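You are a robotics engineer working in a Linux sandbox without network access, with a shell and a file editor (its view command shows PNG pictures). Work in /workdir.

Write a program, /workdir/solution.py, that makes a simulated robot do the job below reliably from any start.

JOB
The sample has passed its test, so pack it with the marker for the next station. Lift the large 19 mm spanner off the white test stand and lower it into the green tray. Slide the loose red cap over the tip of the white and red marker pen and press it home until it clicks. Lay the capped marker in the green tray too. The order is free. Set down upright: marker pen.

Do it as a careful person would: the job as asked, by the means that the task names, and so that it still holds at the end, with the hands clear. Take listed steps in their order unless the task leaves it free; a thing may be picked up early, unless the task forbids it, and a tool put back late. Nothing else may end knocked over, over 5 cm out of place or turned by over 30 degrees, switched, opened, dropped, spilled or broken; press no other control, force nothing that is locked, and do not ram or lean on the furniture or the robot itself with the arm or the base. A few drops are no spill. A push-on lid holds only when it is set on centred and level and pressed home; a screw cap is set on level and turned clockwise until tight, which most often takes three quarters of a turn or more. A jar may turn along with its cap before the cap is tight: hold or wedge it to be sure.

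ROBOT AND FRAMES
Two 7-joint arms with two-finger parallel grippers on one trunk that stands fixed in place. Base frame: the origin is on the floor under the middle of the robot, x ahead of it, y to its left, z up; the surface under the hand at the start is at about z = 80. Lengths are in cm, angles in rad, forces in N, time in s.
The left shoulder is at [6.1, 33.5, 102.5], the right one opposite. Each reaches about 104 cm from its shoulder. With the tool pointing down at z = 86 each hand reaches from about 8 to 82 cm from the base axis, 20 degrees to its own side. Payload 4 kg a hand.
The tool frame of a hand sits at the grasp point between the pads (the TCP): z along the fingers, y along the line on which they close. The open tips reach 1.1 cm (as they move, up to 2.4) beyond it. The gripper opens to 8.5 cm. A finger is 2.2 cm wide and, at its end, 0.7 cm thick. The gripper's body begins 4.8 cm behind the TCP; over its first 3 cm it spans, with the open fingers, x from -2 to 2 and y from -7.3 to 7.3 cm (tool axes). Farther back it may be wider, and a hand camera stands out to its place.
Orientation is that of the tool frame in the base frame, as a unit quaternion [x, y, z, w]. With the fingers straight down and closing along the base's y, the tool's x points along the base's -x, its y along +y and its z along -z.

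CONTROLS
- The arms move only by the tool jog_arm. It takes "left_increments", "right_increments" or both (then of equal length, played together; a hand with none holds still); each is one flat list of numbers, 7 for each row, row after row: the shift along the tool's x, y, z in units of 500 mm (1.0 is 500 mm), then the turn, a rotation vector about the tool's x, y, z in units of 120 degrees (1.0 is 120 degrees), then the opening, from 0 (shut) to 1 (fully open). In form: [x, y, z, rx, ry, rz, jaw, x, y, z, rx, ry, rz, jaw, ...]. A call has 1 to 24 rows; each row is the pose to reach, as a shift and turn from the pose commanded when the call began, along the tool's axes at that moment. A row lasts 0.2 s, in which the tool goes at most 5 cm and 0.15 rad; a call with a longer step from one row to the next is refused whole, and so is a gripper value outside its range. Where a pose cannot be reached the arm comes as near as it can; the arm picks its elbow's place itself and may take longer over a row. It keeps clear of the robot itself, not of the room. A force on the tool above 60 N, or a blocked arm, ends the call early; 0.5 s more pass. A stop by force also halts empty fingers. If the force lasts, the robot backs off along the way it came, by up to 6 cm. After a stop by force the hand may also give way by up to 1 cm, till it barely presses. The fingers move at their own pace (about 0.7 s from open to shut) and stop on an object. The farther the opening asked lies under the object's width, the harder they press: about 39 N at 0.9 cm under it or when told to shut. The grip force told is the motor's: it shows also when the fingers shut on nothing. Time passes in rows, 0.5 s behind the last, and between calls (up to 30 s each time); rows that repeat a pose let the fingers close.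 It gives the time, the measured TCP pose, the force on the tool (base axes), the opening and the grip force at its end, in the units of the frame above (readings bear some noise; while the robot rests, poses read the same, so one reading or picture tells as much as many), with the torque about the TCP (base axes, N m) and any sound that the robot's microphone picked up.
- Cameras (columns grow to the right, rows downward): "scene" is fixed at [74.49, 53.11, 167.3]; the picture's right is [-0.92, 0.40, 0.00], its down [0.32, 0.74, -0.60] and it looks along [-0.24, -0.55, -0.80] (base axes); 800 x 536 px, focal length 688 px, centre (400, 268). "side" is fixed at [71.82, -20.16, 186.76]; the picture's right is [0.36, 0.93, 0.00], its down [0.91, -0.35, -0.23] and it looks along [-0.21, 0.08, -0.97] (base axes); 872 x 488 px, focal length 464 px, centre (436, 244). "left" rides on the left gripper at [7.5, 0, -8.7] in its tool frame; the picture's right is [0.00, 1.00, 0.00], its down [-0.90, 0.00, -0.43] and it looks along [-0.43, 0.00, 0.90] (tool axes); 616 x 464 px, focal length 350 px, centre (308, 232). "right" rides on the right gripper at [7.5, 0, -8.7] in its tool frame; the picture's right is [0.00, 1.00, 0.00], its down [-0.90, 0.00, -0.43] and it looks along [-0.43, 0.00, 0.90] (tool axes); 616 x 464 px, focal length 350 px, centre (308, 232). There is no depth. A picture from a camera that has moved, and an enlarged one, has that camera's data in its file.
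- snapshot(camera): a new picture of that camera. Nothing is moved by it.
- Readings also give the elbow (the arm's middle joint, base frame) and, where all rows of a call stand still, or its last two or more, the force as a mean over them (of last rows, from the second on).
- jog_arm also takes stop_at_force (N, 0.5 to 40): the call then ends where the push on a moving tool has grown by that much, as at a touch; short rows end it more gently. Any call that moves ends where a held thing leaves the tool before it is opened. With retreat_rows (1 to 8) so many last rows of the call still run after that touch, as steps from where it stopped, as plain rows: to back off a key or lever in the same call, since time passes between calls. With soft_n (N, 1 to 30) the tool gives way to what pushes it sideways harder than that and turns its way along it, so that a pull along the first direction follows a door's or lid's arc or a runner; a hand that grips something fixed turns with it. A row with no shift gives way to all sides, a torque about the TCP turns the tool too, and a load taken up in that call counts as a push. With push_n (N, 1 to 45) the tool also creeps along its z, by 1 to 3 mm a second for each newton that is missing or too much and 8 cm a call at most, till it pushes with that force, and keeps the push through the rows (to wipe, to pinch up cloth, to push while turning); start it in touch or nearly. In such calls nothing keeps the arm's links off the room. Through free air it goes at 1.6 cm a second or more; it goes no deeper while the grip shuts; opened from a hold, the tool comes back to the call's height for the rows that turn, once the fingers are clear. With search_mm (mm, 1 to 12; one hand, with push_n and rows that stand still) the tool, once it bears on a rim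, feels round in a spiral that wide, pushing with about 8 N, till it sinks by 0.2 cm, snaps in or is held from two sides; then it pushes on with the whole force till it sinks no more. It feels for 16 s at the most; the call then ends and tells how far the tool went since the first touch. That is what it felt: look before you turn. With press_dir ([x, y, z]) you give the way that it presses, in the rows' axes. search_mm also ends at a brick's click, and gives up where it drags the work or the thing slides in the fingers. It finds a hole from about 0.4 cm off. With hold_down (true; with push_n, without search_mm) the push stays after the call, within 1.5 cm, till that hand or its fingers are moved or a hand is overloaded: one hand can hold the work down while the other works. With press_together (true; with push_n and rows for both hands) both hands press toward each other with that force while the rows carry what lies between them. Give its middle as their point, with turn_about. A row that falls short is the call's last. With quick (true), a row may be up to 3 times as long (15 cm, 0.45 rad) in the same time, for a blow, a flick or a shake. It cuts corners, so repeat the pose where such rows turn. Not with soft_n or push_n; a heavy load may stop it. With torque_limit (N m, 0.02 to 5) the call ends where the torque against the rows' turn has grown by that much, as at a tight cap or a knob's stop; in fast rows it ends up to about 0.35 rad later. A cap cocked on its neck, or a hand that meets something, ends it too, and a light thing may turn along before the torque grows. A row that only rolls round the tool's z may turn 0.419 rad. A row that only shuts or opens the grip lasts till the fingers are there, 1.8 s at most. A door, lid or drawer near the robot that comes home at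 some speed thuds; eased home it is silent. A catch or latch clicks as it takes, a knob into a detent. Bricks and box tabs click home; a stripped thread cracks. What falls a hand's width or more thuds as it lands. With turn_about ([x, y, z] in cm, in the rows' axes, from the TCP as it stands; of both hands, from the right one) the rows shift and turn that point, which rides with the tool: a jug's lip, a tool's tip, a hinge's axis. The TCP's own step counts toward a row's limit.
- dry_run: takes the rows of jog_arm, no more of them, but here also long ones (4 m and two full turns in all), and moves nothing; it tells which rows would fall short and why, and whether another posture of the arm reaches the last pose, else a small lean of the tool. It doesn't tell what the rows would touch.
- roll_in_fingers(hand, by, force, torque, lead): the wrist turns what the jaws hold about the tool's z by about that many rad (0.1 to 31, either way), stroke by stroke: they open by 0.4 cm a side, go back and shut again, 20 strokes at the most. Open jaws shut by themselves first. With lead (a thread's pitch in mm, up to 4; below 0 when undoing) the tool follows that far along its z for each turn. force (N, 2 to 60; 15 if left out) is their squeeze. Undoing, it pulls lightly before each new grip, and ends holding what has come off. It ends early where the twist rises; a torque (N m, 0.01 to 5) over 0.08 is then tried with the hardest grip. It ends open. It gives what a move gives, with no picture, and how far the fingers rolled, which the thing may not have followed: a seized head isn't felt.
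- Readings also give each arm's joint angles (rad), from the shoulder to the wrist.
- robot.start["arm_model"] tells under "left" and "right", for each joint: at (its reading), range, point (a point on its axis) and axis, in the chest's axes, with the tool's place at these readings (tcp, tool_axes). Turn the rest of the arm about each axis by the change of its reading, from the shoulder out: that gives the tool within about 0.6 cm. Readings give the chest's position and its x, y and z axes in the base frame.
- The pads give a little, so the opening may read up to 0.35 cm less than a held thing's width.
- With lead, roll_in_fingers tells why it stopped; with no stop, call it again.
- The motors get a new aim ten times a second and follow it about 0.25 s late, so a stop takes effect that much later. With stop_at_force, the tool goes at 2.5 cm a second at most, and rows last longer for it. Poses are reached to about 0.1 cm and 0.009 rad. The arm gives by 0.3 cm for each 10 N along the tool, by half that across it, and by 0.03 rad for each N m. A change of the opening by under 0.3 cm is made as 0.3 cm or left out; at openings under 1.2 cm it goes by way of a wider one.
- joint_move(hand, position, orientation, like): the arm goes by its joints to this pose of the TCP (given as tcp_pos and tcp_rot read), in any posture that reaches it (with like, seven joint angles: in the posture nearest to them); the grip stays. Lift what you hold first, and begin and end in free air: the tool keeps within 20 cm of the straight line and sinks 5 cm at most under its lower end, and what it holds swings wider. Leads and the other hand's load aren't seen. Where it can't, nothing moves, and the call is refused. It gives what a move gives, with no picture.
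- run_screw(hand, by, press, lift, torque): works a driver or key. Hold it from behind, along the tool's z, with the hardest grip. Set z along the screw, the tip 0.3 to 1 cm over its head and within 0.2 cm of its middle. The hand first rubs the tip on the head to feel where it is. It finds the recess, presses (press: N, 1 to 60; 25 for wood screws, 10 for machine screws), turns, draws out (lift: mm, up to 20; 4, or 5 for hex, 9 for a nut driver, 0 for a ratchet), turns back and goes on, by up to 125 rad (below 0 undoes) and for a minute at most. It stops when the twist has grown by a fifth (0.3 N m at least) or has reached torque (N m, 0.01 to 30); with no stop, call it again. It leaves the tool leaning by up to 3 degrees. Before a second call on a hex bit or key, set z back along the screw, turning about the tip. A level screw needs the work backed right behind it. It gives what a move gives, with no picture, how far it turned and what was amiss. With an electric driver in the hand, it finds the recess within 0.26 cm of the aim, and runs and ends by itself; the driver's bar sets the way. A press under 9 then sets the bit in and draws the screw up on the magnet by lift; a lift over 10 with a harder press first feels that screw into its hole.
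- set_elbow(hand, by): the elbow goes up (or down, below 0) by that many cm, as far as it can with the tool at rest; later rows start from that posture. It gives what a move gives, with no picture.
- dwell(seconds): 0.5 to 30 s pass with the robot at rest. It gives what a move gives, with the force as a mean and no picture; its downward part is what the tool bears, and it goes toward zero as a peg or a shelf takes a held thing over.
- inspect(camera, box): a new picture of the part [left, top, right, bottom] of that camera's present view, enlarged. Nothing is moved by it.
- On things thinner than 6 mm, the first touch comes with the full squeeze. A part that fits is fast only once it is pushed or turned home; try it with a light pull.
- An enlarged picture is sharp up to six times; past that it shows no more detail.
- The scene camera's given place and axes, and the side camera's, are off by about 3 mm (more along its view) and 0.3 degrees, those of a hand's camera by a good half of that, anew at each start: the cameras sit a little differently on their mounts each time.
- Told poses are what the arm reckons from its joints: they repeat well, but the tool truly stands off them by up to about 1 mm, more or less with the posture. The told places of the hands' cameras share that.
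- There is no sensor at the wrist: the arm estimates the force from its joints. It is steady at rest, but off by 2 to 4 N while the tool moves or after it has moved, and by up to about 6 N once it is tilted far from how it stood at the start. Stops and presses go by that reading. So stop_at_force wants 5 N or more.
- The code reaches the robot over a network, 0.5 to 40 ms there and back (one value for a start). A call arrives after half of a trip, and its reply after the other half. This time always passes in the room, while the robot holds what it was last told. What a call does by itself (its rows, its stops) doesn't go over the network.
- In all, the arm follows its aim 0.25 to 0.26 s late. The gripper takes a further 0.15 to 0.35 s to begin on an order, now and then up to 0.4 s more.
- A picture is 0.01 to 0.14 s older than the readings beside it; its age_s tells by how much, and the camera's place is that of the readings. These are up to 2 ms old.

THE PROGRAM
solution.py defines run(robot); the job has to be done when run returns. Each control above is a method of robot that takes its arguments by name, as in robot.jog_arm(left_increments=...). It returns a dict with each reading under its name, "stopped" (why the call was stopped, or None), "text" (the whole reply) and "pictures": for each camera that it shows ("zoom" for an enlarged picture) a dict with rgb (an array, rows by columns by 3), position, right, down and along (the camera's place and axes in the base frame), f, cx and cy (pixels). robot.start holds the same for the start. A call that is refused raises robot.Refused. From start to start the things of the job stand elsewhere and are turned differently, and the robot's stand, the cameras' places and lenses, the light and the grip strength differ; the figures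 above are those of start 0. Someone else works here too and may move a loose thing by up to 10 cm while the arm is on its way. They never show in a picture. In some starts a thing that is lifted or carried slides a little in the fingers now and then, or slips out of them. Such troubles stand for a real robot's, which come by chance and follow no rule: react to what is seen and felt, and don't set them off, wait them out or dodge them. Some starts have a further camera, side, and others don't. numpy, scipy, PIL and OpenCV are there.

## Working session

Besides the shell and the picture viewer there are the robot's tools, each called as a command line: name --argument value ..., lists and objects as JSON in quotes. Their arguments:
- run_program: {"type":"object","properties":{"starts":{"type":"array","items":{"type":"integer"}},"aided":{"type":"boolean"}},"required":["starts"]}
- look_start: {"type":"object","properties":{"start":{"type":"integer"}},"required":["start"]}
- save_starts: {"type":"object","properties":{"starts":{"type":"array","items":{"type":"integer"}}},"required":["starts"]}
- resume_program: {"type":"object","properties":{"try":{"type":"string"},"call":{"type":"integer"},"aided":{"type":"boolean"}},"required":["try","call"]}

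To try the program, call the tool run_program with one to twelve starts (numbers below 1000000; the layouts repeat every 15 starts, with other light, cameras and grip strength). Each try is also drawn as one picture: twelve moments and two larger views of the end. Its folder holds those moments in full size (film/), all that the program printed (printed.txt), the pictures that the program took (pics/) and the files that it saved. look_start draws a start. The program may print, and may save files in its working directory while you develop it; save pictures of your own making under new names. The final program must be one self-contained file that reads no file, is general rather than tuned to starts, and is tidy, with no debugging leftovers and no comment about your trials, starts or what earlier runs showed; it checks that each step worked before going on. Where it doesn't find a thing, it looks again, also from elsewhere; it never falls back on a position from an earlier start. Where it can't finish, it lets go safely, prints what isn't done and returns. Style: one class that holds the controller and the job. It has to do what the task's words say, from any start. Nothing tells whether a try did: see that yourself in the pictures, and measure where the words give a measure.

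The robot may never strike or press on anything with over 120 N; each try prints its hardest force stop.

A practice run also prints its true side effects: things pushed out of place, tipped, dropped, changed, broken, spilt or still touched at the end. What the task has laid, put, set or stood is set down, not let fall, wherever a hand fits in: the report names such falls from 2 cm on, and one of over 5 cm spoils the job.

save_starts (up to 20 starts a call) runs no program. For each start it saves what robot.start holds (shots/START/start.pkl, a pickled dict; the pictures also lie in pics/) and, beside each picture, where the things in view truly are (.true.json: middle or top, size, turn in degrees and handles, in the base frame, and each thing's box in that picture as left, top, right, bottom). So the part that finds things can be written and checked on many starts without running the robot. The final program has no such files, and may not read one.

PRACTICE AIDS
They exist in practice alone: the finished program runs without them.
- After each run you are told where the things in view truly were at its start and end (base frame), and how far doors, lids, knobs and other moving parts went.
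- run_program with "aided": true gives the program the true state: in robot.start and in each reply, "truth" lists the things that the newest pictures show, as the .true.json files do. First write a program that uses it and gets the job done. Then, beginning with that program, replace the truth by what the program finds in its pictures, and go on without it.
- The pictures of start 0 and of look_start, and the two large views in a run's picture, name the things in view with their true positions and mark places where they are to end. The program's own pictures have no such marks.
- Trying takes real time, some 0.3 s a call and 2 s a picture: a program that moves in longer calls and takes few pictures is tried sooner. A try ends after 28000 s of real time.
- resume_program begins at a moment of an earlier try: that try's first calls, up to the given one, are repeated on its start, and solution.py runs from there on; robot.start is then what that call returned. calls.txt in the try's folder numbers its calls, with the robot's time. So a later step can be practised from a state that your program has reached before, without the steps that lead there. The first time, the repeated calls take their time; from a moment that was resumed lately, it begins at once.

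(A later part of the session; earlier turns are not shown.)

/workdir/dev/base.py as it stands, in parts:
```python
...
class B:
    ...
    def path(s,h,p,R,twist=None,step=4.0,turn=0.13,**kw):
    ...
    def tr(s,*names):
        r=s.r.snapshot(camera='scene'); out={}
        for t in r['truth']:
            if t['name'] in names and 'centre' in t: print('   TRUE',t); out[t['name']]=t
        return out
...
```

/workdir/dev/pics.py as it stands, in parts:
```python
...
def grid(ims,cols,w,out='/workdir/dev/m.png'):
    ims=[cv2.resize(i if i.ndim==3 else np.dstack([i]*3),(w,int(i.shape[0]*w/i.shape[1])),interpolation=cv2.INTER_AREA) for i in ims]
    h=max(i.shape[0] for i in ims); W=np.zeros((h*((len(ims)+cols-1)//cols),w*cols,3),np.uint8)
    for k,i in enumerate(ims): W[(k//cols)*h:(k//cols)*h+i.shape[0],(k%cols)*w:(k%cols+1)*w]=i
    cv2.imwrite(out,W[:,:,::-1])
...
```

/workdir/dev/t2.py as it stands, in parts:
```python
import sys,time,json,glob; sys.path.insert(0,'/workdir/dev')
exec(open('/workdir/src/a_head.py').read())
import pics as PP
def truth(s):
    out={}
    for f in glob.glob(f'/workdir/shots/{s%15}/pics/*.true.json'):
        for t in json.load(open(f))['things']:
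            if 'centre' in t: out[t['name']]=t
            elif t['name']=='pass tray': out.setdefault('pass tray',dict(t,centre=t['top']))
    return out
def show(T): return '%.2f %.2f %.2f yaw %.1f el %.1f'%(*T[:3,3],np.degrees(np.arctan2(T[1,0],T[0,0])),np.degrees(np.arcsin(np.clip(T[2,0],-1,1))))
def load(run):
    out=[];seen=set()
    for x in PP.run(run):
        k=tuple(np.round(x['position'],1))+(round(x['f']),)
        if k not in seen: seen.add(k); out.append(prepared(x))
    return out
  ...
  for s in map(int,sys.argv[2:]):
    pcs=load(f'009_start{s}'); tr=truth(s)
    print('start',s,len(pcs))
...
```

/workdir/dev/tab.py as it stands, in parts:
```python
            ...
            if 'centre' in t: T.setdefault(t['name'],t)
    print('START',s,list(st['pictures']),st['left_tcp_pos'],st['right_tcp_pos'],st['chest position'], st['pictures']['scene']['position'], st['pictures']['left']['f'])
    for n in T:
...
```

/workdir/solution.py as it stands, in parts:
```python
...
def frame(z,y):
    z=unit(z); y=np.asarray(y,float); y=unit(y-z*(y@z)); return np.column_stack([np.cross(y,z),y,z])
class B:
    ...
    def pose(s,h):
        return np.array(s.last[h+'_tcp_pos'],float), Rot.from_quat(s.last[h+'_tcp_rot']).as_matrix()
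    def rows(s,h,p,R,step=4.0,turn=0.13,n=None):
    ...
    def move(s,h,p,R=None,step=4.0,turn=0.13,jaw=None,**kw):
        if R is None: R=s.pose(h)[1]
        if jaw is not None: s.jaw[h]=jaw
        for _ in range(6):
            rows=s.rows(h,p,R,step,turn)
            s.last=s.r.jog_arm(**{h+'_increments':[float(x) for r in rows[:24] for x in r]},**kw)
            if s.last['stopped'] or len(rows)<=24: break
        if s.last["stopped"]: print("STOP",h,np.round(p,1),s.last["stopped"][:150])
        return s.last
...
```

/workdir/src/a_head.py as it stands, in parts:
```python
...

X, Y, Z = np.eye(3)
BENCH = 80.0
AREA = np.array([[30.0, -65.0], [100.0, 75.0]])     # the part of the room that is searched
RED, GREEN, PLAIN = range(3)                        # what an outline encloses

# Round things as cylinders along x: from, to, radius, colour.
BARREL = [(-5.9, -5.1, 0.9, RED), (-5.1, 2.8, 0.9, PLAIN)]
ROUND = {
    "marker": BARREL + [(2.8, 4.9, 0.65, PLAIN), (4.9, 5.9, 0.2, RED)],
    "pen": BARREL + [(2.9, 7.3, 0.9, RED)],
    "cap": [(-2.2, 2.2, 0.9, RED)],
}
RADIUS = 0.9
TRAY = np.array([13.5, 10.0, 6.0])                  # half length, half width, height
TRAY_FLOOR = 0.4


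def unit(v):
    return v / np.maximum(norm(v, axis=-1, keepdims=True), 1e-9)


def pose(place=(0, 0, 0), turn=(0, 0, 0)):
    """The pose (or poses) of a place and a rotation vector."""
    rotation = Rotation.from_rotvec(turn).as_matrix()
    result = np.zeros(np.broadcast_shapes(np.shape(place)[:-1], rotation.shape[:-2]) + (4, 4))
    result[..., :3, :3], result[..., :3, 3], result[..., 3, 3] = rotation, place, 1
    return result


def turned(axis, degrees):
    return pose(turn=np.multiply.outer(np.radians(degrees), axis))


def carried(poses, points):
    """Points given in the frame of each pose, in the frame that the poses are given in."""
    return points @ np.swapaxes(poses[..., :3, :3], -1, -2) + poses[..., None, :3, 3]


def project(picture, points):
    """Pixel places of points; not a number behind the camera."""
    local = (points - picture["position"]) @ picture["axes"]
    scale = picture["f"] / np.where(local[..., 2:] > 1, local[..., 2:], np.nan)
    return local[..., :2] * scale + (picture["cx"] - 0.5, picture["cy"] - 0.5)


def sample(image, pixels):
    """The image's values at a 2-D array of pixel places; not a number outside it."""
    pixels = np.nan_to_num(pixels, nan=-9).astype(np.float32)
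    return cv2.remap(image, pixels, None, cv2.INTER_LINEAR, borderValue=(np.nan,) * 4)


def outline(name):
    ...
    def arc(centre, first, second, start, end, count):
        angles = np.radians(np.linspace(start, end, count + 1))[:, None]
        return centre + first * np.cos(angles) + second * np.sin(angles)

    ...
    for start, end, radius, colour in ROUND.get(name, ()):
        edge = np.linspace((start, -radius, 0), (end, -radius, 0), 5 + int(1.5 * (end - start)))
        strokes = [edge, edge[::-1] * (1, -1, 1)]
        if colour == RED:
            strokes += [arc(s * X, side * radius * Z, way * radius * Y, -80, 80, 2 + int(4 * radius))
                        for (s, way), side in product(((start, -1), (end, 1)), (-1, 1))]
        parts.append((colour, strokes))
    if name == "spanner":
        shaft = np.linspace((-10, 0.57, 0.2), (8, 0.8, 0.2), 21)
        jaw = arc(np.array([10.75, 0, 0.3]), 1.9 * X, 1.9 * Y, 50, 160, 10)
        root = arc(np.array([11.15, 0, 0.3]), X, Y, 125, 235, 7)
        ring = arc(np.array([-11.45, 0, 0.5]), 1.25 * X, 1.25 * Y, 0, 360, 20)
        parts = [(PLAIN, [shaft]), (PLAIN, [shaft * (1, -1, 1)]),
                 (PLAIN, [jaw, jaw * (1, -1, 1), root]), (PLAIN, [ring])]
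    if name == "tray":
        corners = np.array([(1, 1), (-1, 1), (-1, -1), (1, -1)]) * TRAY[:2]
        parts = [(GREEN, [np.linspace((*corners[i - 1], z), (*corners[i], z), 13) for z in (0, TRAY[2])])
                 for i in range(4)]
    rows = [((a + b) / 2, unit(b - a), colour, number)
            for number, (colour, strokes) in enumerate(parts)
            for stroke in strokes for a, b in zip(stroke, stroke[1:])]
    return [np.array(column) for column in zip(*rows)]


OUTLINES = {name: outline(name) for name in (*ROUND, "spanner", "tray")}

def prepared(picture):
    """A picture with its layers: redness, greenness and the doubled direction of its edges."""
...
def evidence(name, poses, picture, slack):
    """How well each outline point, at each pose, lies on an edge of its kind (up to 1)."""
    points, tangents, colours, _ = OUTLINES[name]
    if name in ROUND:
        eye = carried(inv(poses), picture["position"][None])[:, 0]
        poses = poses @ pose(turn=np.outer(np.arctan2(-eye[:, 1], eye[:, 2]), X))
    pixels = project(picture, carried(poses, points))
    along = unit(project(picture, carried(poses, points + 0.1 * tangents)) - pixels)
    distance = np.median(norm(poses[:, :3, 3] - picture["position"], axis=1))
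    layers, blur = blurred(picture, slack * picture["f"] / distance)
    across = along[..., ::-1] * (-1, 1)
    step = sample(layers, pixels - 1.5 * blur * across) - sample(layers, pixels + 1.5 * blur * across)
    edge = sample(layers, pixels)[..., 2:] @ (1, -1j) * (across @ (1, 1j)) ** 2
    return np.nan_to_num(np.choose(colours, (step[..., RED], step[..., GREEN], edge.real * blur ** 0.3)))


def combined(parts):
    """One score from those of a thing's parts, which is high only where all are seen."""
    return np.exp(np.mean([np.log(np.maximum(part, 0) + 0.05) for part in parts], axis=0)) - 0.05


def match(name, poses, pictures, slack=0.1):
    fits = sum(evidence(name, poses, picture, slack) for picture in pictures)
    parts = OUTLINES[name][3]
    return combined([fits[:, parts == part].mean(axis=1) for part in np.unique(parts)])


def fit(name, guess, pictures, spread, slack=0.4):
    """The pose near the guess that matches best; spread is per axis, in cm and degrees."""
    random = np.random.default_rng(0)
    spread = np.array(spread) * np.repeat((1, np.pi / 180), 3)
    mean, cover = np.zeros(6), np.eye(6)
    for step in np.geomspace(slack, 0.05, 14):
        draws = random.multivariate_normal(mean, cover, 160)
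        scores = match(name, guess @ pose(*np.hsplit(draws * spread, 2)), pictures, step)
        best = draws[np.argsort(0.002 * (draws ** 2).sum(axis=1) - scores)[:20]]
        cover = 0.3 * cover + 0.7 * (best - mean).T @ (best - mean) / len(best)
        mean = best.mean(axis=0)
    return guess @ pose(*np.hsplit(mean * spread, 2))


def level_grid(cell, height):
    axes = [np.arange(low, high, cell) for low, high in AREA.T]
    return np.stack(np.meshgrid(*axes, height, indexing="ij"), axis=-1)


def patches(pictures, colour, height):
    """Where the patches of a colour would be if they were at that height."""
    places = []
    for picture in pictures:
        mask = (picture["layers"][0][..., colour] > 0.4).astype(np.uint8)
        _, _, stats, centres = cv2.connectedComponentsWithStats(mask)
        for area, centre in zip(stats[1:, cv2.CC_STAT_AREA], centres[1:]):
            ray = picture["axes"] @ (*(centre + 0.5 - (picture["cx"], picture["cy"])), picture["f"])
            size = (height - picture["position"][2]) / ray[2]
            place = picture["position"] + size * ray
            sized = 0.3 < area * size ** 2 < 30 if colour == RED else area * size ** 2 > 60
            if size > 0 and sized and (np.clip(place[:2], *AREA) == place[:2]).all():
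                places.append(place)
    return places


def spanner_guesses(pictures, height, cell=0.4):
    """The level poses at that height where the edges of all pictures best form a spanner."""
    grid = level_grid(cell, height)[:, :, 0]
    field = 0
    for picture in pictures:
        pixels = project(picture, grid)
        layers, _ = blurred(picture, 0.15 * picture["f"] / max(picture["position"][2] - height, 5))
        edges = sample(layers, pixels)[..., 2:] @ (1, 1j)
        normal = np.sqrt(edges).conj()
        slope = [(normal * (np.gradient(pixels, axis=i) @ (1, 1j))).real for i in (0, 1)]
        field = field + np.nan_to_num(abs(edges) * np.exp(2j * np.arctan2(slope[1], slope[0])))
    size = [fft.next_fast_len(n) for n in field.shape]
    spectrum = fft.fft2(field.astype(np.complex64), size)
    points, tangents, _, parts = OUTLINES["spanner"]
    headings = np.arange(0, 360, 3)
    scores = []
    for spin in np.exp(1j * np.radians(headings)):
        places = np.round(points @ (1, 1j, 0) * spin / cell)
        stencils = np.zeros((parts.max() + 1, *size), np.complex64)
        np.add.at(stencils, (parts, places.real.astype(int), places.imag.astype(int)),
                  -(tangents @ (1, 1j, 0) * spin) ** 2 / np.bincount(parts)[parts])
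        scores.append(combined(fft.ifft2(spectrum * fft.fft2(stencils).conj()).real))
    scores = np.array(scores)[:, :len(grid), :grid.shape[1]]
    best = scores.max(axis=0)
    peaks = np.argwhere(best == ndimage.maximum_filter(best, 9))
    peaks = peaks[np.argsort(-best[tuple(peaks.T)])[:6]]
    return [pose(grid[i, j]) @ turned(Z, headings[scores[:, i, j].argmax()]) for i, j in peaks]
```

```bash
cd /workdir; cat > dev/t3.py <<'EOF'
import sys; sys.path.insert(0,'/workdir/dev')
from t2 import *
for s in (0,1,7,13):
    pcs=load(f'009_start{s}'); t=truth(s)['spanner']
    G=np.array([g for h in (80.8,85.9) for g in spanner_guesses(pcs,h)]); sc=match('spanner',G,pcs,.3)
    for T in [pose(t['centre'])@turned(Z,t['yaw'])]+list(G[np.argsort(-sc)[:3]]):
        T=fit('spanner',T,pcs,(.4,.3,.5,0,0,1.5),.3)
        E=np.array([evidence('spanner',T[None],x,.1)[0] for x in pcs]); parts=OUTLINES['spanner'][3]
        n=(E!=0).sum(0)
        print(s,show(T),'sum',np.round([E.sum(0)[parts==k].mean() for k in range(4)],2),'n',np.round([n[parts==k].mean() for k in range(4)],1))
EOF
python3 dev/t3.py
```

```text
0 77.98 -28.01 85.76 yaw -82.2 el 0.0 sum [1.34 1.78 1.23 0.9 ] n [5. 5. 4. 6.]
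0 57.07 11.71 85.60 yaw -0.4 el 0.0 sum [1.98 1.96 0.63 0.96] n [7. 7. 6. 7.]
0 77.98 -28.01 85.76 yaw -82.2 el 0.0 sum [1.34 1.78 1.23 0.89] n [5. 5. 4. 6.]
0 57.82 11.88 80.23 yaw -0.2 el 0.0 sum [1.98 1.54 0.8  0.47] n [7.  7.  6.5 7. ]
1 83.35 -17.97 85.76 yaw -81.2 el 0.0 sum [0.64 0.52 0.75 1.07] n [3.  3.4 2.  3.8]
1 49.86 14.43 79.78 yaw 98.1 el 0.0 sum [1.49 1.96 0.87 0.65] n [7.  6.9 6.  7.8]
1 66.84 36.39 80.12 yaw -17.7 el 0.0 sum [1.77 1.29 0.63 0.68] n [5.6 5.6 5.  6. ]
1 50.57 0.28 79.66 yaw -82.1 el 0.0 sum [1.6  1.9  0.82 0.7 ] n [7.2 7.2 6.9 7. ]
7 73.15 -22.88 85.75 yaw -82.1 el 0.0 sum [1.4  0.97 1.32 1.3 ] n [5.  4.9 4.  6. ]
7 73.15 -22.88 85.76 yaw -82.1 el 0.0 sum [1.4  0.97 1.32 1.3 ] n [5.  4.9 4.  6. ]
7 40.51 0.32 79.76 yaw 82.3 el 0.0 sum [1.8  1.64 0.85 0.6 ] n [7.9 8.  7.  7.6]
7 40.48 9.43 79.47 yaw 82.3 el 0.0 sum [1.65 1.51 0.83 0.86] n [7.4 7.5 7.  8. ]
13 82.96 -27.80 85.93 yaw -81.8 el 0.0 sum [1.1  1.16 0.65 1.07] n [3.  3.2 2.9 3.8]
13 67.04 23.28 85.92 yaw -26.9 el 0.0 sum [1.33 1.64 0.37 0.99] n [5.4 5.4 5.7 6. ]
13 49.98 6.68 79.71 yaw -98.0 el 0.0 sum [1.86 1.69 0.86 0.46] n [8.  8.1 8.  7. ]
13 49.96 10.51 79.08 yaw -98.2 el 0.0 sum [1.8  1.64 0.97 0.38] n [7.8 7.8 8.1 6. ]
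```

```bash
cd /workdir; python3 - <<'EOF'
s=open('src/a_head.py').read()
i=s.index('        shaft = np.linspace((-10'); j=s.index('    if name == "tray":')
s=s[:i]+'''        shaft = np.linspace((-10, 0.57, 0.2), (8, 0.8, 0.2), 21)
        half = [shaft[:11], shaft[10:], arc(np.array([10.75, 0, 0.3]), 1.9 * X, 1.9 * Y, 50, 160, 10)]
        ring = [arc(np.array([-11.45, 0, 0.5]), 1.25 * X, 1.25 * Y, a, a + 90, 5) for a in range(45, 360, 90)]
        root = arc(np.array([11.15, 0, 0.3]), X, Y, 125, 235, 7)
        parts = [(PLAIN, [stroke]) for stroke in (*half, *(h * (1, -1, 1) for h in half), *ring, root)]
'''+s[j:]
s=s.replace('''    return np.nan_to_num(np.choose(colours, (step[..., RED], step[..., GREEN], edge.real * blur ** 0.3)))''','''    return np.choose(colours, (step[..., RED], step[..., GREEN], edge.real * blur ** 0.3))


def pooled(views):
    """The mean over the views that show a point, counting for less where they are few."""
    return np.nansum(views, axis=0) / (np.isfinite(views).sum(axis=0) + 0.5)''')
s=s.replace("fits = sum(evidence(name, poses, picture, slack) for picture in pictures)","fits = pooled([evidence(name, poses, picture, slack) for picture in pictures])")
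s=s.replace("+ 0.05) for part in parts], axis=0)) - 0.05","+ 0.03) for part in parts], axis=0)) - 0.03")
s=s.replace("    field = 0\n","    views = []\n").replace("field = field + np.nan_to_num(abs(edges) * np.exp(2j * np.arctan2(slope[1], slope[0])))","views.append(abs(edges) * np.exp(2j * np.arctan2(slope[1], slope[0])))")
s=s.replace("for n in field.shape]","for n in grid.shape[:2]]").replace("fft.fft2(field.astype","fft.fft2(pooled(views).astype")
s=s.replace("0.002 * (draws","0.0005 * (draws")
open('src/a_head.py','w').write(s)
EOF
python3 dev/t2.py s 0 1 4 7 11 13 | grep -v '^start' | cut -c1-70
```

```text
  spanner 24 true [78.2, -27.9, 85.6] -82.0 t 7.6 0.0
     0.20 77.99 -27.86 85.72 yaw -82.2 el 0.0 0.21 [ 0.    0.18  0.11 
     0.13 96.75 -15.46 83.90 yaw -99.7 el 0.0 0.14 [ 0.   -0.    0.12 
  spanner 24 true [83.2, -17.9, 85.6] -82.0 t 7.1 0.0
     0.19 83.45 -17.95 85.88 yaw -81.8 el 0.0 0.22 [ 0.02 -0.    0.16 
     0.14 71.01 56.30 85.59 yaw -2.9 el 0.0 0.14 [ 0.02 -0.    0.15  0
  spanner 24 true [78.2, -22.9, 85.6] -82.0 t 6.1 0.0
     0.21 78.13 -22.80 85.75 yaw -82.0 el 0.0 0.23 [ 0.    0.15  0.11 
     0.14 87.69 -8.34 85.68 yaw 15.5 el 0.0 0.15 [ 0.01  0.03  0.07  0
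  spanner 24 true [73.2, -22.9, 85.6] -82.0 t 6.5 0.0
     0.20 73.22 -22.86 85.68 yaw -82.1 el 0.0 0.22 [ 0.    0.3   0.07 
     0.14 69.09 14.30 85.86 yaw 81.6 el 0.0 0.14 [ 0.06  0.05  0.03  0
  spanner 24 true [73.2, -22.9, 85.6] -82.0 t 8.7 0.0
     0.18 73.53 -22.92 85.09 yaw -81.8 el 0.0 0.27 [ 0.05  0.33  0.18 
     0.13 65.15 12.61 85.49 yaw -77.5 el 0.0 0.13 [ 0.12  0.04  0.02  
  spanner 24 true [83.2, -27.9, 85.6] -82.0 t 5.3 0.0
     0.21 82.97 -27.81 85.91 yaw -81.9 el 0.0 0.24 [-0.    0.25  0.16 
     0.12 74.31 42.18 83.11 yaw -16.6 el 0.0 0.12 [ 0.01 -0.    0.1   
```

```bash
cd /workdir; python3 dev/t2.py cmt 0 1 4 7 11 13 | grep -v '^start' | cut -c1-62 | paste - - - | tr -s ' '
```

```text
 cap 29 true [55.9, -17.0, 82.2] -90.0 t 0.0 0.1	 0.38 55.88 -16.89 82.20 yaw 0.0 el 90.0 0.27 [ 0.24 0.04	 0.14 55.84 -6.76 82.20 yaw 0.0 el 90.0 0.09 [ 0.07 0.02 
 marker 2088 true [61.9, -6.9, 80.9] -90.0 t 0.1 0.5	 0.19 61.93 -6.75 80.90 yaw 0.1 el 0.0 0.24 [ 0.09 0.02 	 0.08 74.57 1.81 80.90 yaw 89.1 el 0.0 0.08 [ 0.06 0.03 
 tray 84 true [56.3, 21.8, 83.0] 8.0 t 0.0 0.3	 0.58 56.36 21.87 80.00 yaw 7.5 el 0.0 0.21 [ 0.13 -0. 	 0.38 56.36 21.87 80.00 yaw -172.5 el 0.0 0.21 [ 0.13 -0. 
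 cap 23 true [60.9, -7.0, 82.2] -90.0 t 0.0 0.0	 0.41 61.01 -6.94 82.20 yaw 0.0 el 90.0 0.32 [ 0.31 -0. 	 0.14 61.86 2.95 82.20 yaw 0.0 el 90.0 0.10 [ 0.1 -0. 
 marker 1656 true [66.9, 3.1, 80.9] -90.0 t 0.1 0.3	 0.24 66.98 3.21 80.90 yaw 0.3 el 0.0 0.31 [ 0.18 -0. 0	 0.09 61.28 -1.61 80.90 yaw 87.4 el 0.0 0.11 [ 0.08 -0. 
 tray 84 true [69.2, 46.3, 80.4] -10.0 t 0.0 0.3	 0.52 69.19 46.53 80.00 yaw 169.8 el 0.0 0.21 [ 0.13 -0. 	 0.32 69.19 46.53 80.00 yaw 169.7 el 0.0 0.21 [ 0.13 -0. 
 cap 28 true [55.9, -12.0, 82.2] -90.0 t 0.0 0.1	 0.42 55.82 -12.00 82.20 yaw 0.0 el 90.0 0.28 [ 0.26 0.13	 0.12 55.82 -1.93 82.20 yaw 0.0 el 90.0 0.09 [ 0.08 0.05 
 marker 2016 true [61.9, -1.9, 80.9] -90.0 t 0.1 0.4	 0.24 61.86 -1.98 80.90 yaw -0.0 el 0.0 0.28 [ 0.18 0.1 	 0.09 92.06 -8.07 80.90 yaw -1.1 el 0.0 0.09 [ 0.01 0.02 
 tray 84 true [53.2, 24.9, 83.0] 90.0 t 0.0 0.3	 0.61 53.15 24.90 80.00 yaw 90.0 el 0.0 0.26 [ 0.1 -0. 	 0.35 53.15 24.90 80.00 yaw 90.1 el 0.0 0.26 [ 0.1 -0. 
 cap 33 true [50.9, -12.0, 82.2] -90.0 t 0.0 0.0	 0.37 50.97 -12.02 82.20 yaw 0.0 el 90.0 0.27 [ 0.28 0.23	 0.13 51.82 -2.16 82.20 yaw 0.0 el 90.0 0.08 [ 0.06 0.04 
 marker 2448 true [56.9, -1.9, 80.9] -90.0 t 0.1 0.4	 0.26 56.83 -1.90 80.90 yaw -0.0 el 0.0 0.31 [ 0.07 0.22 	 0.10 87.15 -5.87 80.90 yaw 2.9 el 0.0 0.09 [ 0.06 0.05 
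 tray 72 true [62.6, 37.1, 80.4] -17.0 t 0.0 0.3	 0.55 62.59 37.01 80.00 yaw 162.9 el 0.0 0.24 [ 0.14 -0. 	 0.35 62.59 37.01 80.00 yaw 162.9 el 0.0 0.24 [ 0.14 -0. 
 cap 39 true [50.9, -12.0, 82.2] -90.0 t 0.0 0.1	 0.41 51.07 -11.95 82.20 yaw 0.0 el 90.0 0.28 [ 0.25 0.29	 0.14 77.05 -9.40 82.20 yaw 0.0 el 90.0 0.09 [ 0.05 0.09 
 marker 2880 true [56.9, -1.9, 80.9] -90.0 t 0.1 0.5	 0.24 57.07 -1.90 80.90 yaw 0.3 el 0.0 0.29 [ 0.2 0.06 	 0.09 82.78 -9.40 80.90 yaw 17.7 el 0.0 0.08 [ 0.02 0.02 
 tray 96 true [50.9, 14.7, 83.0] -177.0 t 0.0 0.3	 0.62 50.88 14.68 80.00 yaw 2.7 el 0.0 0.24 [0.22 0.07 0.0	 0.36 50.88 14.68 80.00 yaw 2.7 el 0.0 0.24 [0.22 0.07 0.0
 cap 21 true [60.9, -17.0, 82.2] -90.0 t 0.0 0.0	 0.37 61.04 -17.01 82.20 yaw 0.0 el 90.0 0.25 [-0. 0.29	 0.15 61.35 -6.52 82.20 yaw 0.0 el 90.0 0.08 [ 0.05 0.03 
 marker 1512 true [66.9, -6.9, 80.9] -90.0 t 0.1 0.2	 0.22 67.10 -6.95 80.90 yaw 0.3 el 0.0 0.25 [ 0.23 0.18 	 0.08 61.05 -11.64 80.90 yaw 86.7 el 0.0 0.06 [ 0.03 0.04
 tray 72 true [71.0, 32.5, 83.0] 160.0 t 0.0 0.3	 0.60 71.01 32.56 80.00 yaw 160.4 el 0.0 0.23 [ 0.12 0.01	 0.35 71.01 32.56 80.00 yaw 160.4 el 0.0 0.23 [ 0.12 0.01
```

```bash
cd /workdir; cat >> dev/t2.py <<'EOF'
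def draw(x,items,crop=None,k=2):
    im=cv2.resize(x['rgb'],None,fx=k,fy=k,interpolation=cv2.INTER_CUBIC); allp=[]
    for name,T in items:
        pts=OUTLINES[name][0]
        if name in ROUND:
            eye=carried(inv(T),x['position'][None])[0]; T=T@pose(turn=np.arctan2(-eye[1],eye[2])*X)
        for u in project(x,carried(T,pts)):
            if np.isfinite(u).all(): cv2.circle(im,tuple(int(round(v)) for v in (u+.5)*k-.5),2,(0,0,255) if name!='cap' else (255,255,0),-1); allp.append(u)
    if crop and allp:
        c=(np.min(allp,0)+np.max(allp,0))/2*k; h=crop*k
        im=cv2.getRectSubPix(im,(int(2*h),int(2*h)),tuple(map(float,c)))
    return im
EOF
cat > dev/t3.py <<'EOF'
import sys; sys.path.insert(0,'/workdir/dev')
from t2 import *
L=prepared(PP.load('runs/004_start0/pics/034_left.png')); R=prepared(PP.load('runs/004_start0/pics/035_right.png'))
M=pose((52,-3,97))@turned(Y,-90); C=pose((52,-3,105.7))@turned(Y,-90); ims=[]
rng=np.random.default_rng(1)
for x in (L,R):
  for trial in range(4):
    d=lambda: pose(rng.normal(0,.15,3),rng.normal(0,.03,3)) 
    m=fit('marker',M@d(),[x],(.2,.2,.2,0,2,2),.25); c=fit('cap',C@d(),[x],(.2,.2,.2,0,2,2),.25)
    jm=carried(m,np.array([[5.9,0,0]]))[0]; jc=carried(c,np.array([[-2.2,0,0]]))[0]
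    print(np.round(jm,2),np.round(jc,2),'off %.3f'%((jc-jm)@x['right']),'tilt %.1f %.1f'%(np.degrees(m[:3,0]@x['right']),np.degrees(c[:3,0]@x['right'])),np.round([match('marker',m[None],[x])[0],match('cap',c[None],[x])[0]],2))
  ims.append(draw(x,[('marker',m),('cap',c)],210))
PP.grid(ims,2,700)
EOF
python3 dev/t3.py
```

```text
[ 51.84  -2.95 102.83] [ 52.03  -2.98 103.69] off -0.037 tilt -0.3 0.6 [0.09 0.34]
[ 51.75  -2.95 102.78] [ 52.06  -2.98 103.6 ] off -0.028 tilt -0.9 0.5 [0.1  0.34]
[ 51.94  -2.95 102.49] [ 52.02  -2.99 103.71] off -0.038 tilt -0.5 0.6 [0.09 0.34]
[ 51.69  -2.95 102.93] [ 52.03  -2.99 103.68] off -0.034 tilt -0.7 0.6 [0.1  0.34]
[ 51.68  -2.83 102.76] [ 51.92  -3.08 103.39] off 0.241 tilt 0.1 -0.1 [0.31 0.22]
[ 51.67  -2.84 102.76] [ 51.92  -2.97 103.39] off 0.243 tilt 0.1 0.1 [0.31 0.22]
[ 51.68  -2.84 102.76] [ 51.91  -3.08 103.39] off 0.241 tilt 0.1 -0.1 [0.31 0.22]
[ 51.68  -2.82 102.76] [ 51.92  -2.97 103.39] off 0.244 tilt 0.1 0.1 [0.31 0.22]
```

View /workdir/dev/m.png

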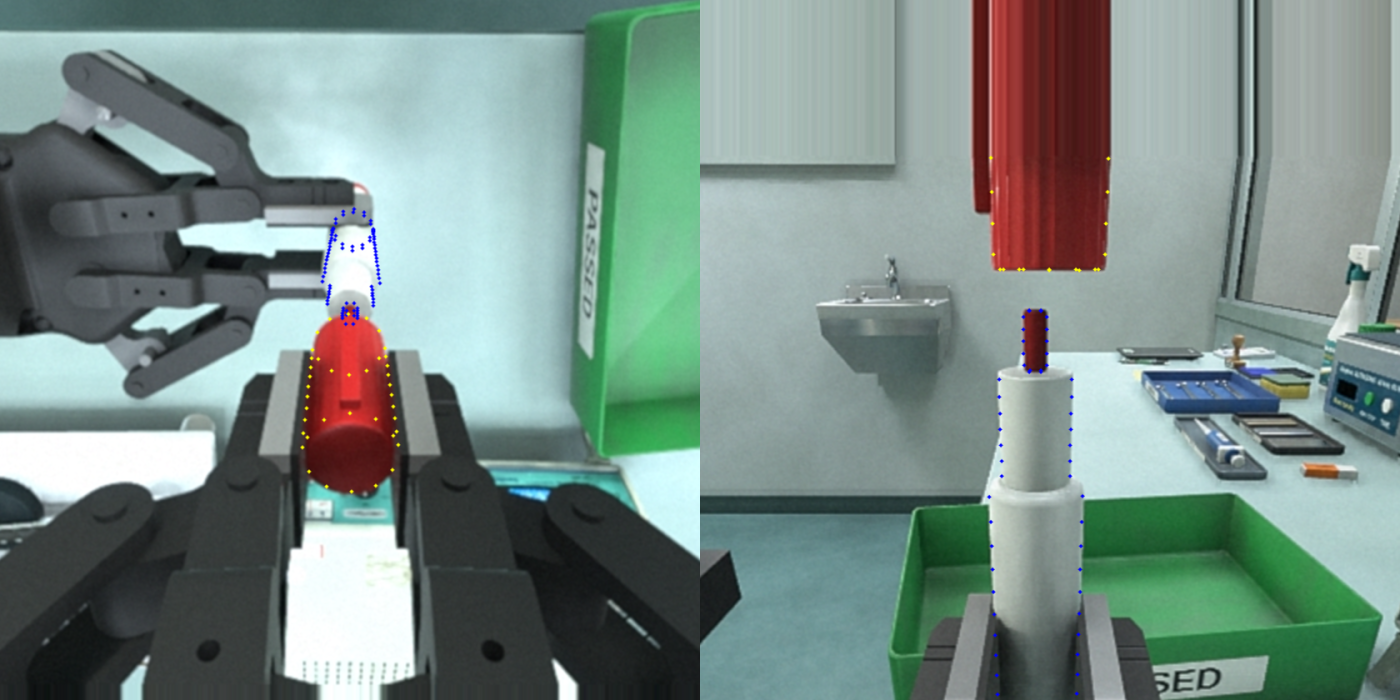

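```bash
cd /workdir; cat > dev/t4.py <<'EOF'
import sys; sys.path.insert(0,'/workdir/dev')
from t2 import *
def bare_pixels(picture, seeds):
    """Which pixels show the bare bench: those joined to the seeds by even, like colour."""
    shades = np.log(cv2.GaussianBlur(picture["rgb"].astype(np.float32), (0, 0), 1.2) + 20)
    pixels = project(picture, seeds[None])
    seen = np.isfinite(sample(shades, pixels)[0, :, 0])
    if seen.sum() < 10:
        return np.zeros(shades.shape[:2], bool)
    at = tuple(np.round(pixels[0, seen]).astype(int).T[::-1])
    shades -= np.median(shades[at], axis=0)
    light = shades.mean(axis=-1)
    slope = np.hypot(*np.gradient(light - cv2.GaussianBlur(light, (0, 0), 4)))
    like = (norm(shades - light[..., None], axis=-1) < TOL) & (light > -0.7) & (slope < SL)
    labels, _ = ndimage.label(ndimage.binary_opening(like, iterations=2))
    return ndimage.binary_dilation(np.isin(labels, labels[at]) & (labels > 0), iterations=2)
TOL,SL=0.06,0.008
ims=[];maps=[]
for s in map(int,sys.argv[1:]):
    pcs=load(f'009_start{s}'); tr=truth(s)
    g=level_grid(1.0,BENCH)[:,:,0]
    T=pose((*tr['pass tray']['centre'][:2],80))@turned(Z,tr['pass tray']['yaw'])
    dt=(abs(carried(inv(T),g)[...,:2])-TRAY[:2]).max(-1)
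    dm=norm(g-tr['marker pen']['centre'],axis=-1)
    seeds=g[((dt>3)&(dt<4))|((dm>3)&(dm<6))]
    vox=level_grid(1.0,BENCH+np.arange(0.5,12)); votes=0; n=0
    for x in pcs:
        m=bare_pixels(x,seeds); green=x['layers'][0][...,GREEN]>.5
        v=sample((m|green).astype(np.float32),project(x,vox.reshape(len(vox),-1,3))).reshape(vox.shape[:3])
        votes=votes+(v>.5); n=n+np.isfinite(v)
        im=x['rgb'].copy(); im[m]=im[m]*[1,.5,1]; ims.append(im)
    for need in (1,2):
        occ=votes<need
        H=np.cumprod(occ,axis=2).sum(2)
        maps.append(cv2.resize((H*21).astype(np.uint8)[::-1,::-1],None,fx=5,fy=5,interpolation=cv2.INTER_NEAREST))
PP.grid(ims[:18],6,260,'/workdir/dev/m2.png'); PP.grid(maps,4,390)
EOF
python3 dev/t4.py 0 13 1 4 7 11
```

```text
(no output)
```

View /workdir/dev/m2.png

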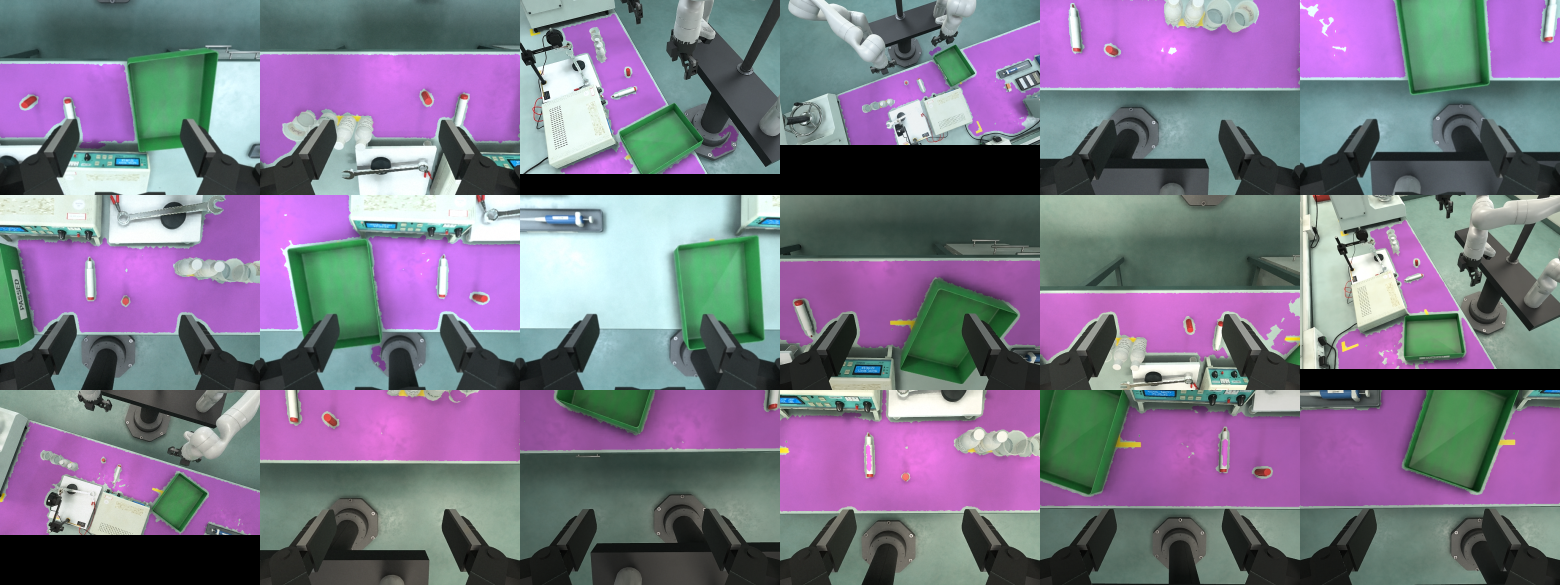

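View /workdir/dev/m.png

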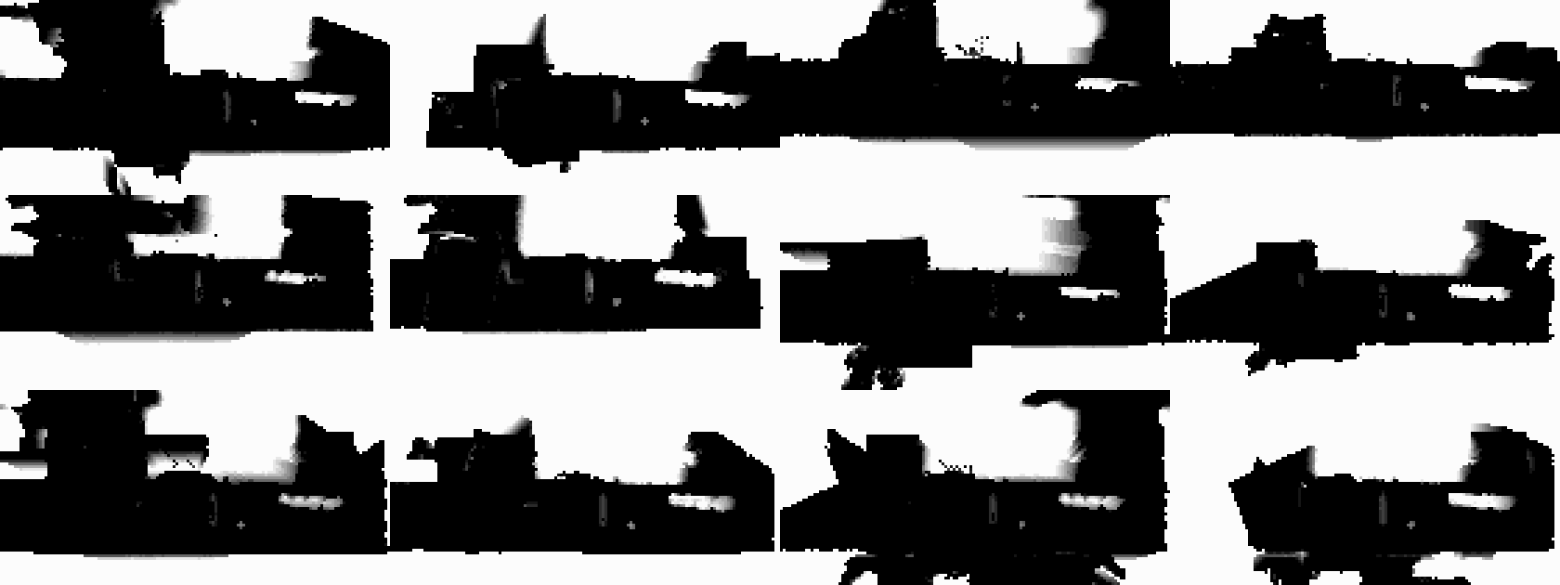

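```bash
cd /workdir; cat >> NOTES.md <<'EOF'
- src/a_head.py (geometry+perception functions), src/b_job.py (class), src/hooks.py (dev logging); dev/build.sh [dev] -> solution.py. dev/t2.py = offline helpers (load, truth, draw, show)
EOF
python3 - <<'EOF'
s=open('src/a_head.py').read()
i=s.index('X, Y, Z = np.eye(3)'); j=s.index('def unit(v)')
s=s[:i]+'''X, Y, Z = np.eye(3)
BENCH = 80.0
AREA = np.array([[30.0, -65.0], [100.0, 75.0]])     # the part of the room that is searched
CLUTTER = 11                                        # how tall unknown things are taken to be
MARGIN = 1.5                                        # room that is kept round a moving hand
SIDE = {"left": 1, "right": -1}
OTHER = {"left": "right", "right": "left"}
OPEN = 8.5
UPPER_ARM, FOREARM, HAND = 42.1, 31.4, 31.0

RED, GREEN, PLAIN = range(3)                        # what an outline encloses
# Round things as cylinders along x: from, to, radius, colour.
BARREL = [(-5.9, -5.1, 0.9, RED), (-5.1, 2.8, 0.9, PLAIN)]
ROUND = {
    "marker": BARREL + [(2.8, 4.9, 0.65, PLAIN), (4.9, 5.9, 0.2, RED)],
    "pen": BARREL + [(2.9, 7.3, 0.9, RED)],
    "cap": [(-2.2, 2.2, 0.9, RED)],
}
CAP_AT_NIB, CAP_HOME = 8.1, 5.1                     # places of the cap along the marker
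LYING = {"marker": 0.9, "pen": 0.9, "cap": 0.9, "spanner": 0.5}     # height of the long axis
TRAY = np.array([13.5, 10.0, 6.0])                  # half length, half width, height
TRAY_WALL, TRAY_FLOOR = 0.3, 0.4
PAD_RADIUS, PAD_HEIGHT = 3.05, 1.4                  # the test stand's rubber pad
# The test stand's measuring head and post, as balls, from the top of the pad.
STAND = np.array([(0.7, -1.6, 11, 1.6), (0.7, -1.9, 13, 1.9), (5, -1.3, 18.5, 3.8), (5, -1, 13, 2.5),
                  (9, 0, 13.5, 2.5), (13, 1.5, 13.5, 2.5), *((17, 2.8, z, 3) for z in range(7, 30, 4))])
SEEN = {"marker": 0.13, "pen": 0.15, "cap": 0.17, "spanner": 0.14, "tray": 0.2}    # least match


'''+s[j:]
s=s.replace('''    if name == "tray":
''','''    if name == "pad":
        parts = [(PLAIN, [arc(0, PAD_RADIUS * X, PAD_RADIUS * Y, a, a + 90, 10)]) for a in range(0, 360, 90)]
    if name == "tray":
''').replace('(*ROUND, "spanner", "tray")','(*LYING, "pad", "tray")')
s=s.replace('''def project(picture''','''def raised(poses, height):
    return pose((0, 0, height)) @ poses


def backed(tools, distance):
    return tools @ pose((0, 0, -distance))


def gap_between(a, b):
    """The distance and the angle in degrees between poses."""
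    change = inv(a) @ b
    cosine = (np.trace(change, axis1=-2, axis2=-1) - 2) / 2
    return norm(change[..., :3, 3], axis=-1), np.degrees(np.arccos(np.clip(cosine, -1, 1)))


def swing(start, end):
    """The shortest turn from one direction to another, as a rotation vector."""
    axis = np.cross(start, end)
    return unit(axis) * np.arctan2(norm(axis), start @ end)


def stands(thing):
    return thing[2, 0] > 0.8


def hand_balls(opening):
    """The gripper, its camera and the wrist as balls (x, y, z, radius) in the tool's frame."""
    tip, half = finger_tip(opening), opening / 2
    finger = [(x, half + 0.35, tip - z, 0.45) for x in (-0.65, 0.65) for z in (0.45, 1.8, 3.2)]
    finger += [(0, half + 1.2, tip - 4.8, 1.4), (0, 3.2 + 0.6 * half, tip - 6.6, 1.4),
               (0, 4.8 + 0.25 * half, -6.5, 1.5), (0, 3.4, -8.5, 2.0), (6, 2.2, -15.5, 3.0)]
    body = [(0, 0, -8.5, 3.6), (0, 0, -12, 3.9), (-4.2, 0, -9.2, 2.0), (-4.2, 0, -11.5, 2.0),
            (8, 0, -10, 2.4), *((0, 0, -z, 4.7) for z in range(16, 35, 4))]
    return np.vstack([finger, np.multiply(finger, (1, -1, 1, 1)), body])


def finger_tip(opening):
    return 2.4 - 1.3 * (opening / OPEN) ** 2


def thing_balls(name):
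    if name == "spanner":
        return np.array([(*point[:2], 0, 0.35) for point in OUTLINES[name][0][::2]])
    start, end = ROUND[name][0][0], ROUND[name][-1][1]
    return np.array([(x, 0, 0, 0.9) for x in np.linspace(start + 0.9, end - 0.9, 7)])


def project(picture''')
s=s.replace('''def level_grid(cell, height):
    axes = [np.arange(low, high, cell) for low, high in AREA.T]''','''def level_grid(cell, height, area=AREA):
    axes = [np.arange(low, high, cell) for low, high in area.T]''')
s=s.replace("def patches(pictures, colour, height):","def patches(pictures, colour, height, area):").replace("for area, centre in zip","for count, centre in zip").replace("0.3 < area * size ** 2 < 30 if colour == RED else area * size ** 2 > 60","0.15 < count * size ** 2 < 30 if colour == RED else count * size ** 2 > 60").replace('''            if size > 0 and sized and (np.clip(place[:2], *AREA) == place[:2]).all():''','''            if (size > 0 and sized and (np.clip(place[:2], *area) == place[:2]).all()
                    and all(norm(place - known) > 0.4 for known in places)):''')
s=s.replace("def spanner_guesses(pictures, height, cell=0.4):","def spanner_guesses(pictures, height, area, cell=0.4):").replace("level_grid(cell, height)[:, :, 0]","level_grid(cell, height, area)[:, :, 0]")
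s+='''

def guesses(name, pictures, area):
    """Poses in the area at which the pictures may show the thing."""
    if name == "spanner":
        return [guess for height in (0.8, 2.5, 4.2, 5.9)
                for guess in spanner_guesses(pictures, BENCH + height, area)]
    if name == "tray":
        return [pose((*place[:2], BENCH)) @ turned(Z, heading) for heading in range(0, 180, 15)
                for place in patches(pictures, GREEN, BENCH + TRAY[2] / 2, area)]
    found = []
    headings = turned(Z, np.arange(0, 360, 15 if name == "cap" else 5))
    for start, end, _, colour in ROUND[name]:
        if colour == RED:
            middle = pose((-(start + end) / 2, 0, 0))
            for height in (1.0, 2.8, 4.6):
                for place in patches(pictures, RED, BENCH + height, area):
                    found.extend(pose(place) @ headings @ middle)
            for place in patches(pictures, RED, BENCH + (start + end) / 2 - ROUND[name][0][0], area):
                found.append(pose(place) @ turned(Y, -90) @ middle)
    return found


def bare_pixels(picture, seeds):
    """Which pixels show the bare bench: those joined to the seeds by an even, like colour."""
    shades = np.log(cv2.GaussianBlur(picture["rgb"].astype(np.float32), (0, 0), 1.2) + 20)
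    pixels = project(picture, seeds[None])
    seen = np.isfinite(sample(shades, pixels)[0, :, 0])
    if seen.sum() < 30:
        return np.zeros(shades.shape[:2], bool)
    at = tuple(np.round(pixels[0, seen]).astype(int).T[::-1])
    shades -= np.median(shades[at], axis=0)
    light = shades.mean(axis=-1)
    slope = np.hypot(*np.gradient(light - cv2.GaussianBlur(light, (0, 0), 4)))
    like = (norm(shades - light[..., None], axis=-1) < 0.06) & (light > -0.7) & (slope < 0.008)
    labels, _ = ndimage.label(ndimage.binary_opening(like, iterations=2))
    seeded = np.bincount(labels[at], minlength=labels.max() + 1) >= 0.08 * seen.sum()
    return ndimage.binary_dilation(seeded[labels] & (labels > 0), iterations=2)


def seen_through(pictures, masks, points):
    """Whether at least two of the pictures have their mask behind each point of a grid."""
    rows = points.reshape(len(points), -1, 3)
    votes = sum(sample(mask.astype(np.float32), project(picture, rows)) > 0.5
                for picture, mask in zip(pictures, masks))
    return votes.reshape(points.shape[:-1]) >= 2
'''
open('src/a_head.py','w').write(s)
EOF
cat > src/b_job.py <<'EOF'


class Packer:
    """The controller and the job. A step that doesn't work out raises RuntimeError."""

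    def __init__(self, robot):
        self.robot = robot
        self.now = robot.start
        self.opening = {hand: min(self.now[hand + "_width"], OPEN) for hand in SIDE}
        self.shoulder = {
            hand: self.now["chest position"]
            + np.dot(self.now["arm_model"][hand]["point"][1], self.now["chest axes"]) for hand in SIDE}
        self.first_pictures = {name: prepared(p) for name, p in self.now["pictures"].items()}
        self.first_tools = {hand: self.tool(hand) for hand in SIDE}
        self.held = dict.fromkeys(SIDE)     # hand -> the name of what it holds
        self.grip = {}                      # hand -> that thing's pose in the tool's frame
        self.rests = {}                     # name -> pose, of the things whose place is known
        self.lost = {}                      # name -> where it was last, of the others
        self.bumps = []                     # balls where the fingers met something unforeseen
        self.pad = None
        self.capped = False
        self.clicked = False
        self.bare = None                    # map of the bare bench
        self.field = None                   # distances to the things that stand on it

    # ---- Moving ----

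    def tool(self, hand):
        return pose(self.now[hand + "_tcp_pos"], Rotation.from_quat(self.now[hand + "_tcp_rot"]).as_rotvec())

    def rows(self, hand, path):
        steps = inv(self.tool(hand)) @ np.array(path)
        turns = Rotation.from_matrix(steps[:, :3, :3]).as_rotvec() / np.radians(120)
        jaws = np.full((len(steps), 1), self.opening[hand] / OPEN)
        return {hand + "_increments": np.hstack([steps[:, :3, 3] / 50, turns, jaws]).ravel().tolist()}

    def jog(self, hand, path, **options):
        """Play a path, a pose a row. Returns why it was stopped, if it was."""
        for first in range(0, len(path), 22):
            self.now = self.robot.jog_arm(**self.rows(hand, path[first:first + 22]), **options)
            heard = "".join(self.now["text"].split("heard")[1:])
            self.clicked |= "snap" in heard or "click" in heard
            self.check_holds()
            if self.now["stopped"]:
                return self.now["stopped"]
            distance, angle = gap_between(self.tool(hand), path[:first + 22][-1])
            if "push_n" not in options and (distance > 1 or angle > 3):
                raise RuntimeError(f"the {hand} arm fell short")
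        return None

    def check_holds(self):
        for hand, name in self.held.items():
            if name and self.now[hand + "_width"] < 0.8:
                self.held[hand] = None
                self.lost[name] = (self.tool(hand) @ self.grip[hand])[:3, 3]
                raise RuntimeError(f"the {name} slipped out of the {hand} hand")

    def posture(self, hand, tools):
        """The arm's stretch and its wrist's bend and roll at these poses, with the elbow up."""
        arm = backed(tools, HAND)[..., :3, 3] - self.shoulder[hand]
        stretch, line = norm(arm, axis=-1, keepdims=True), unit(arm)
        cosine = np.clip((FOREARM ** 2 + stretch ** 2 - UPPER_ARM ** 2) / (2 * FOREARM * stretch), -1, 1)
        forearm = line * cosine - unit(Z - line * line[..., 2:]) * np.sqrt(1 - cosine ** 2)
        x, y, z = np.einsum("...ji,...j->i...", tools[..., :3, :3], forearm)
        return stretch[..., 0], np.arccos(np.clip(z, -1, 1)), abs(np.arctan2(y, x))

    def strain(self, hand, tools):
        """A cost that grows toward the limits of the arm."""
        stretch, bend, roll = self.posture(hand, tools)
        excess = [(stretch - 66) / 7, (40 - stretch) / 5, (bend - 1.75) / 0.3, (0.4 - bend) / 0.3,
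                  (roll - 1.6) / 1.5]
        beyond = (stretch > 71.8) | (bend > 2.0) | (roll > 2.85)
        return (np.maximum(excess, 0) ** 2).sum(axis=0) + 1000 * beyond

    def line(self, hand, start, end, pace):
        """Poses along a straight line; the hand rolls the way round that its wrist allows."""
        lean = swing(start[:3, 2], end[:3, 2])
        rest = inv(pose(turn=lean) @ start) @ end
        short = np.arctan2(rest[1, 0], rest[0, 0])
        paths = []
        for roll in (short, short - np.copysign(2 * np.pi, short)):
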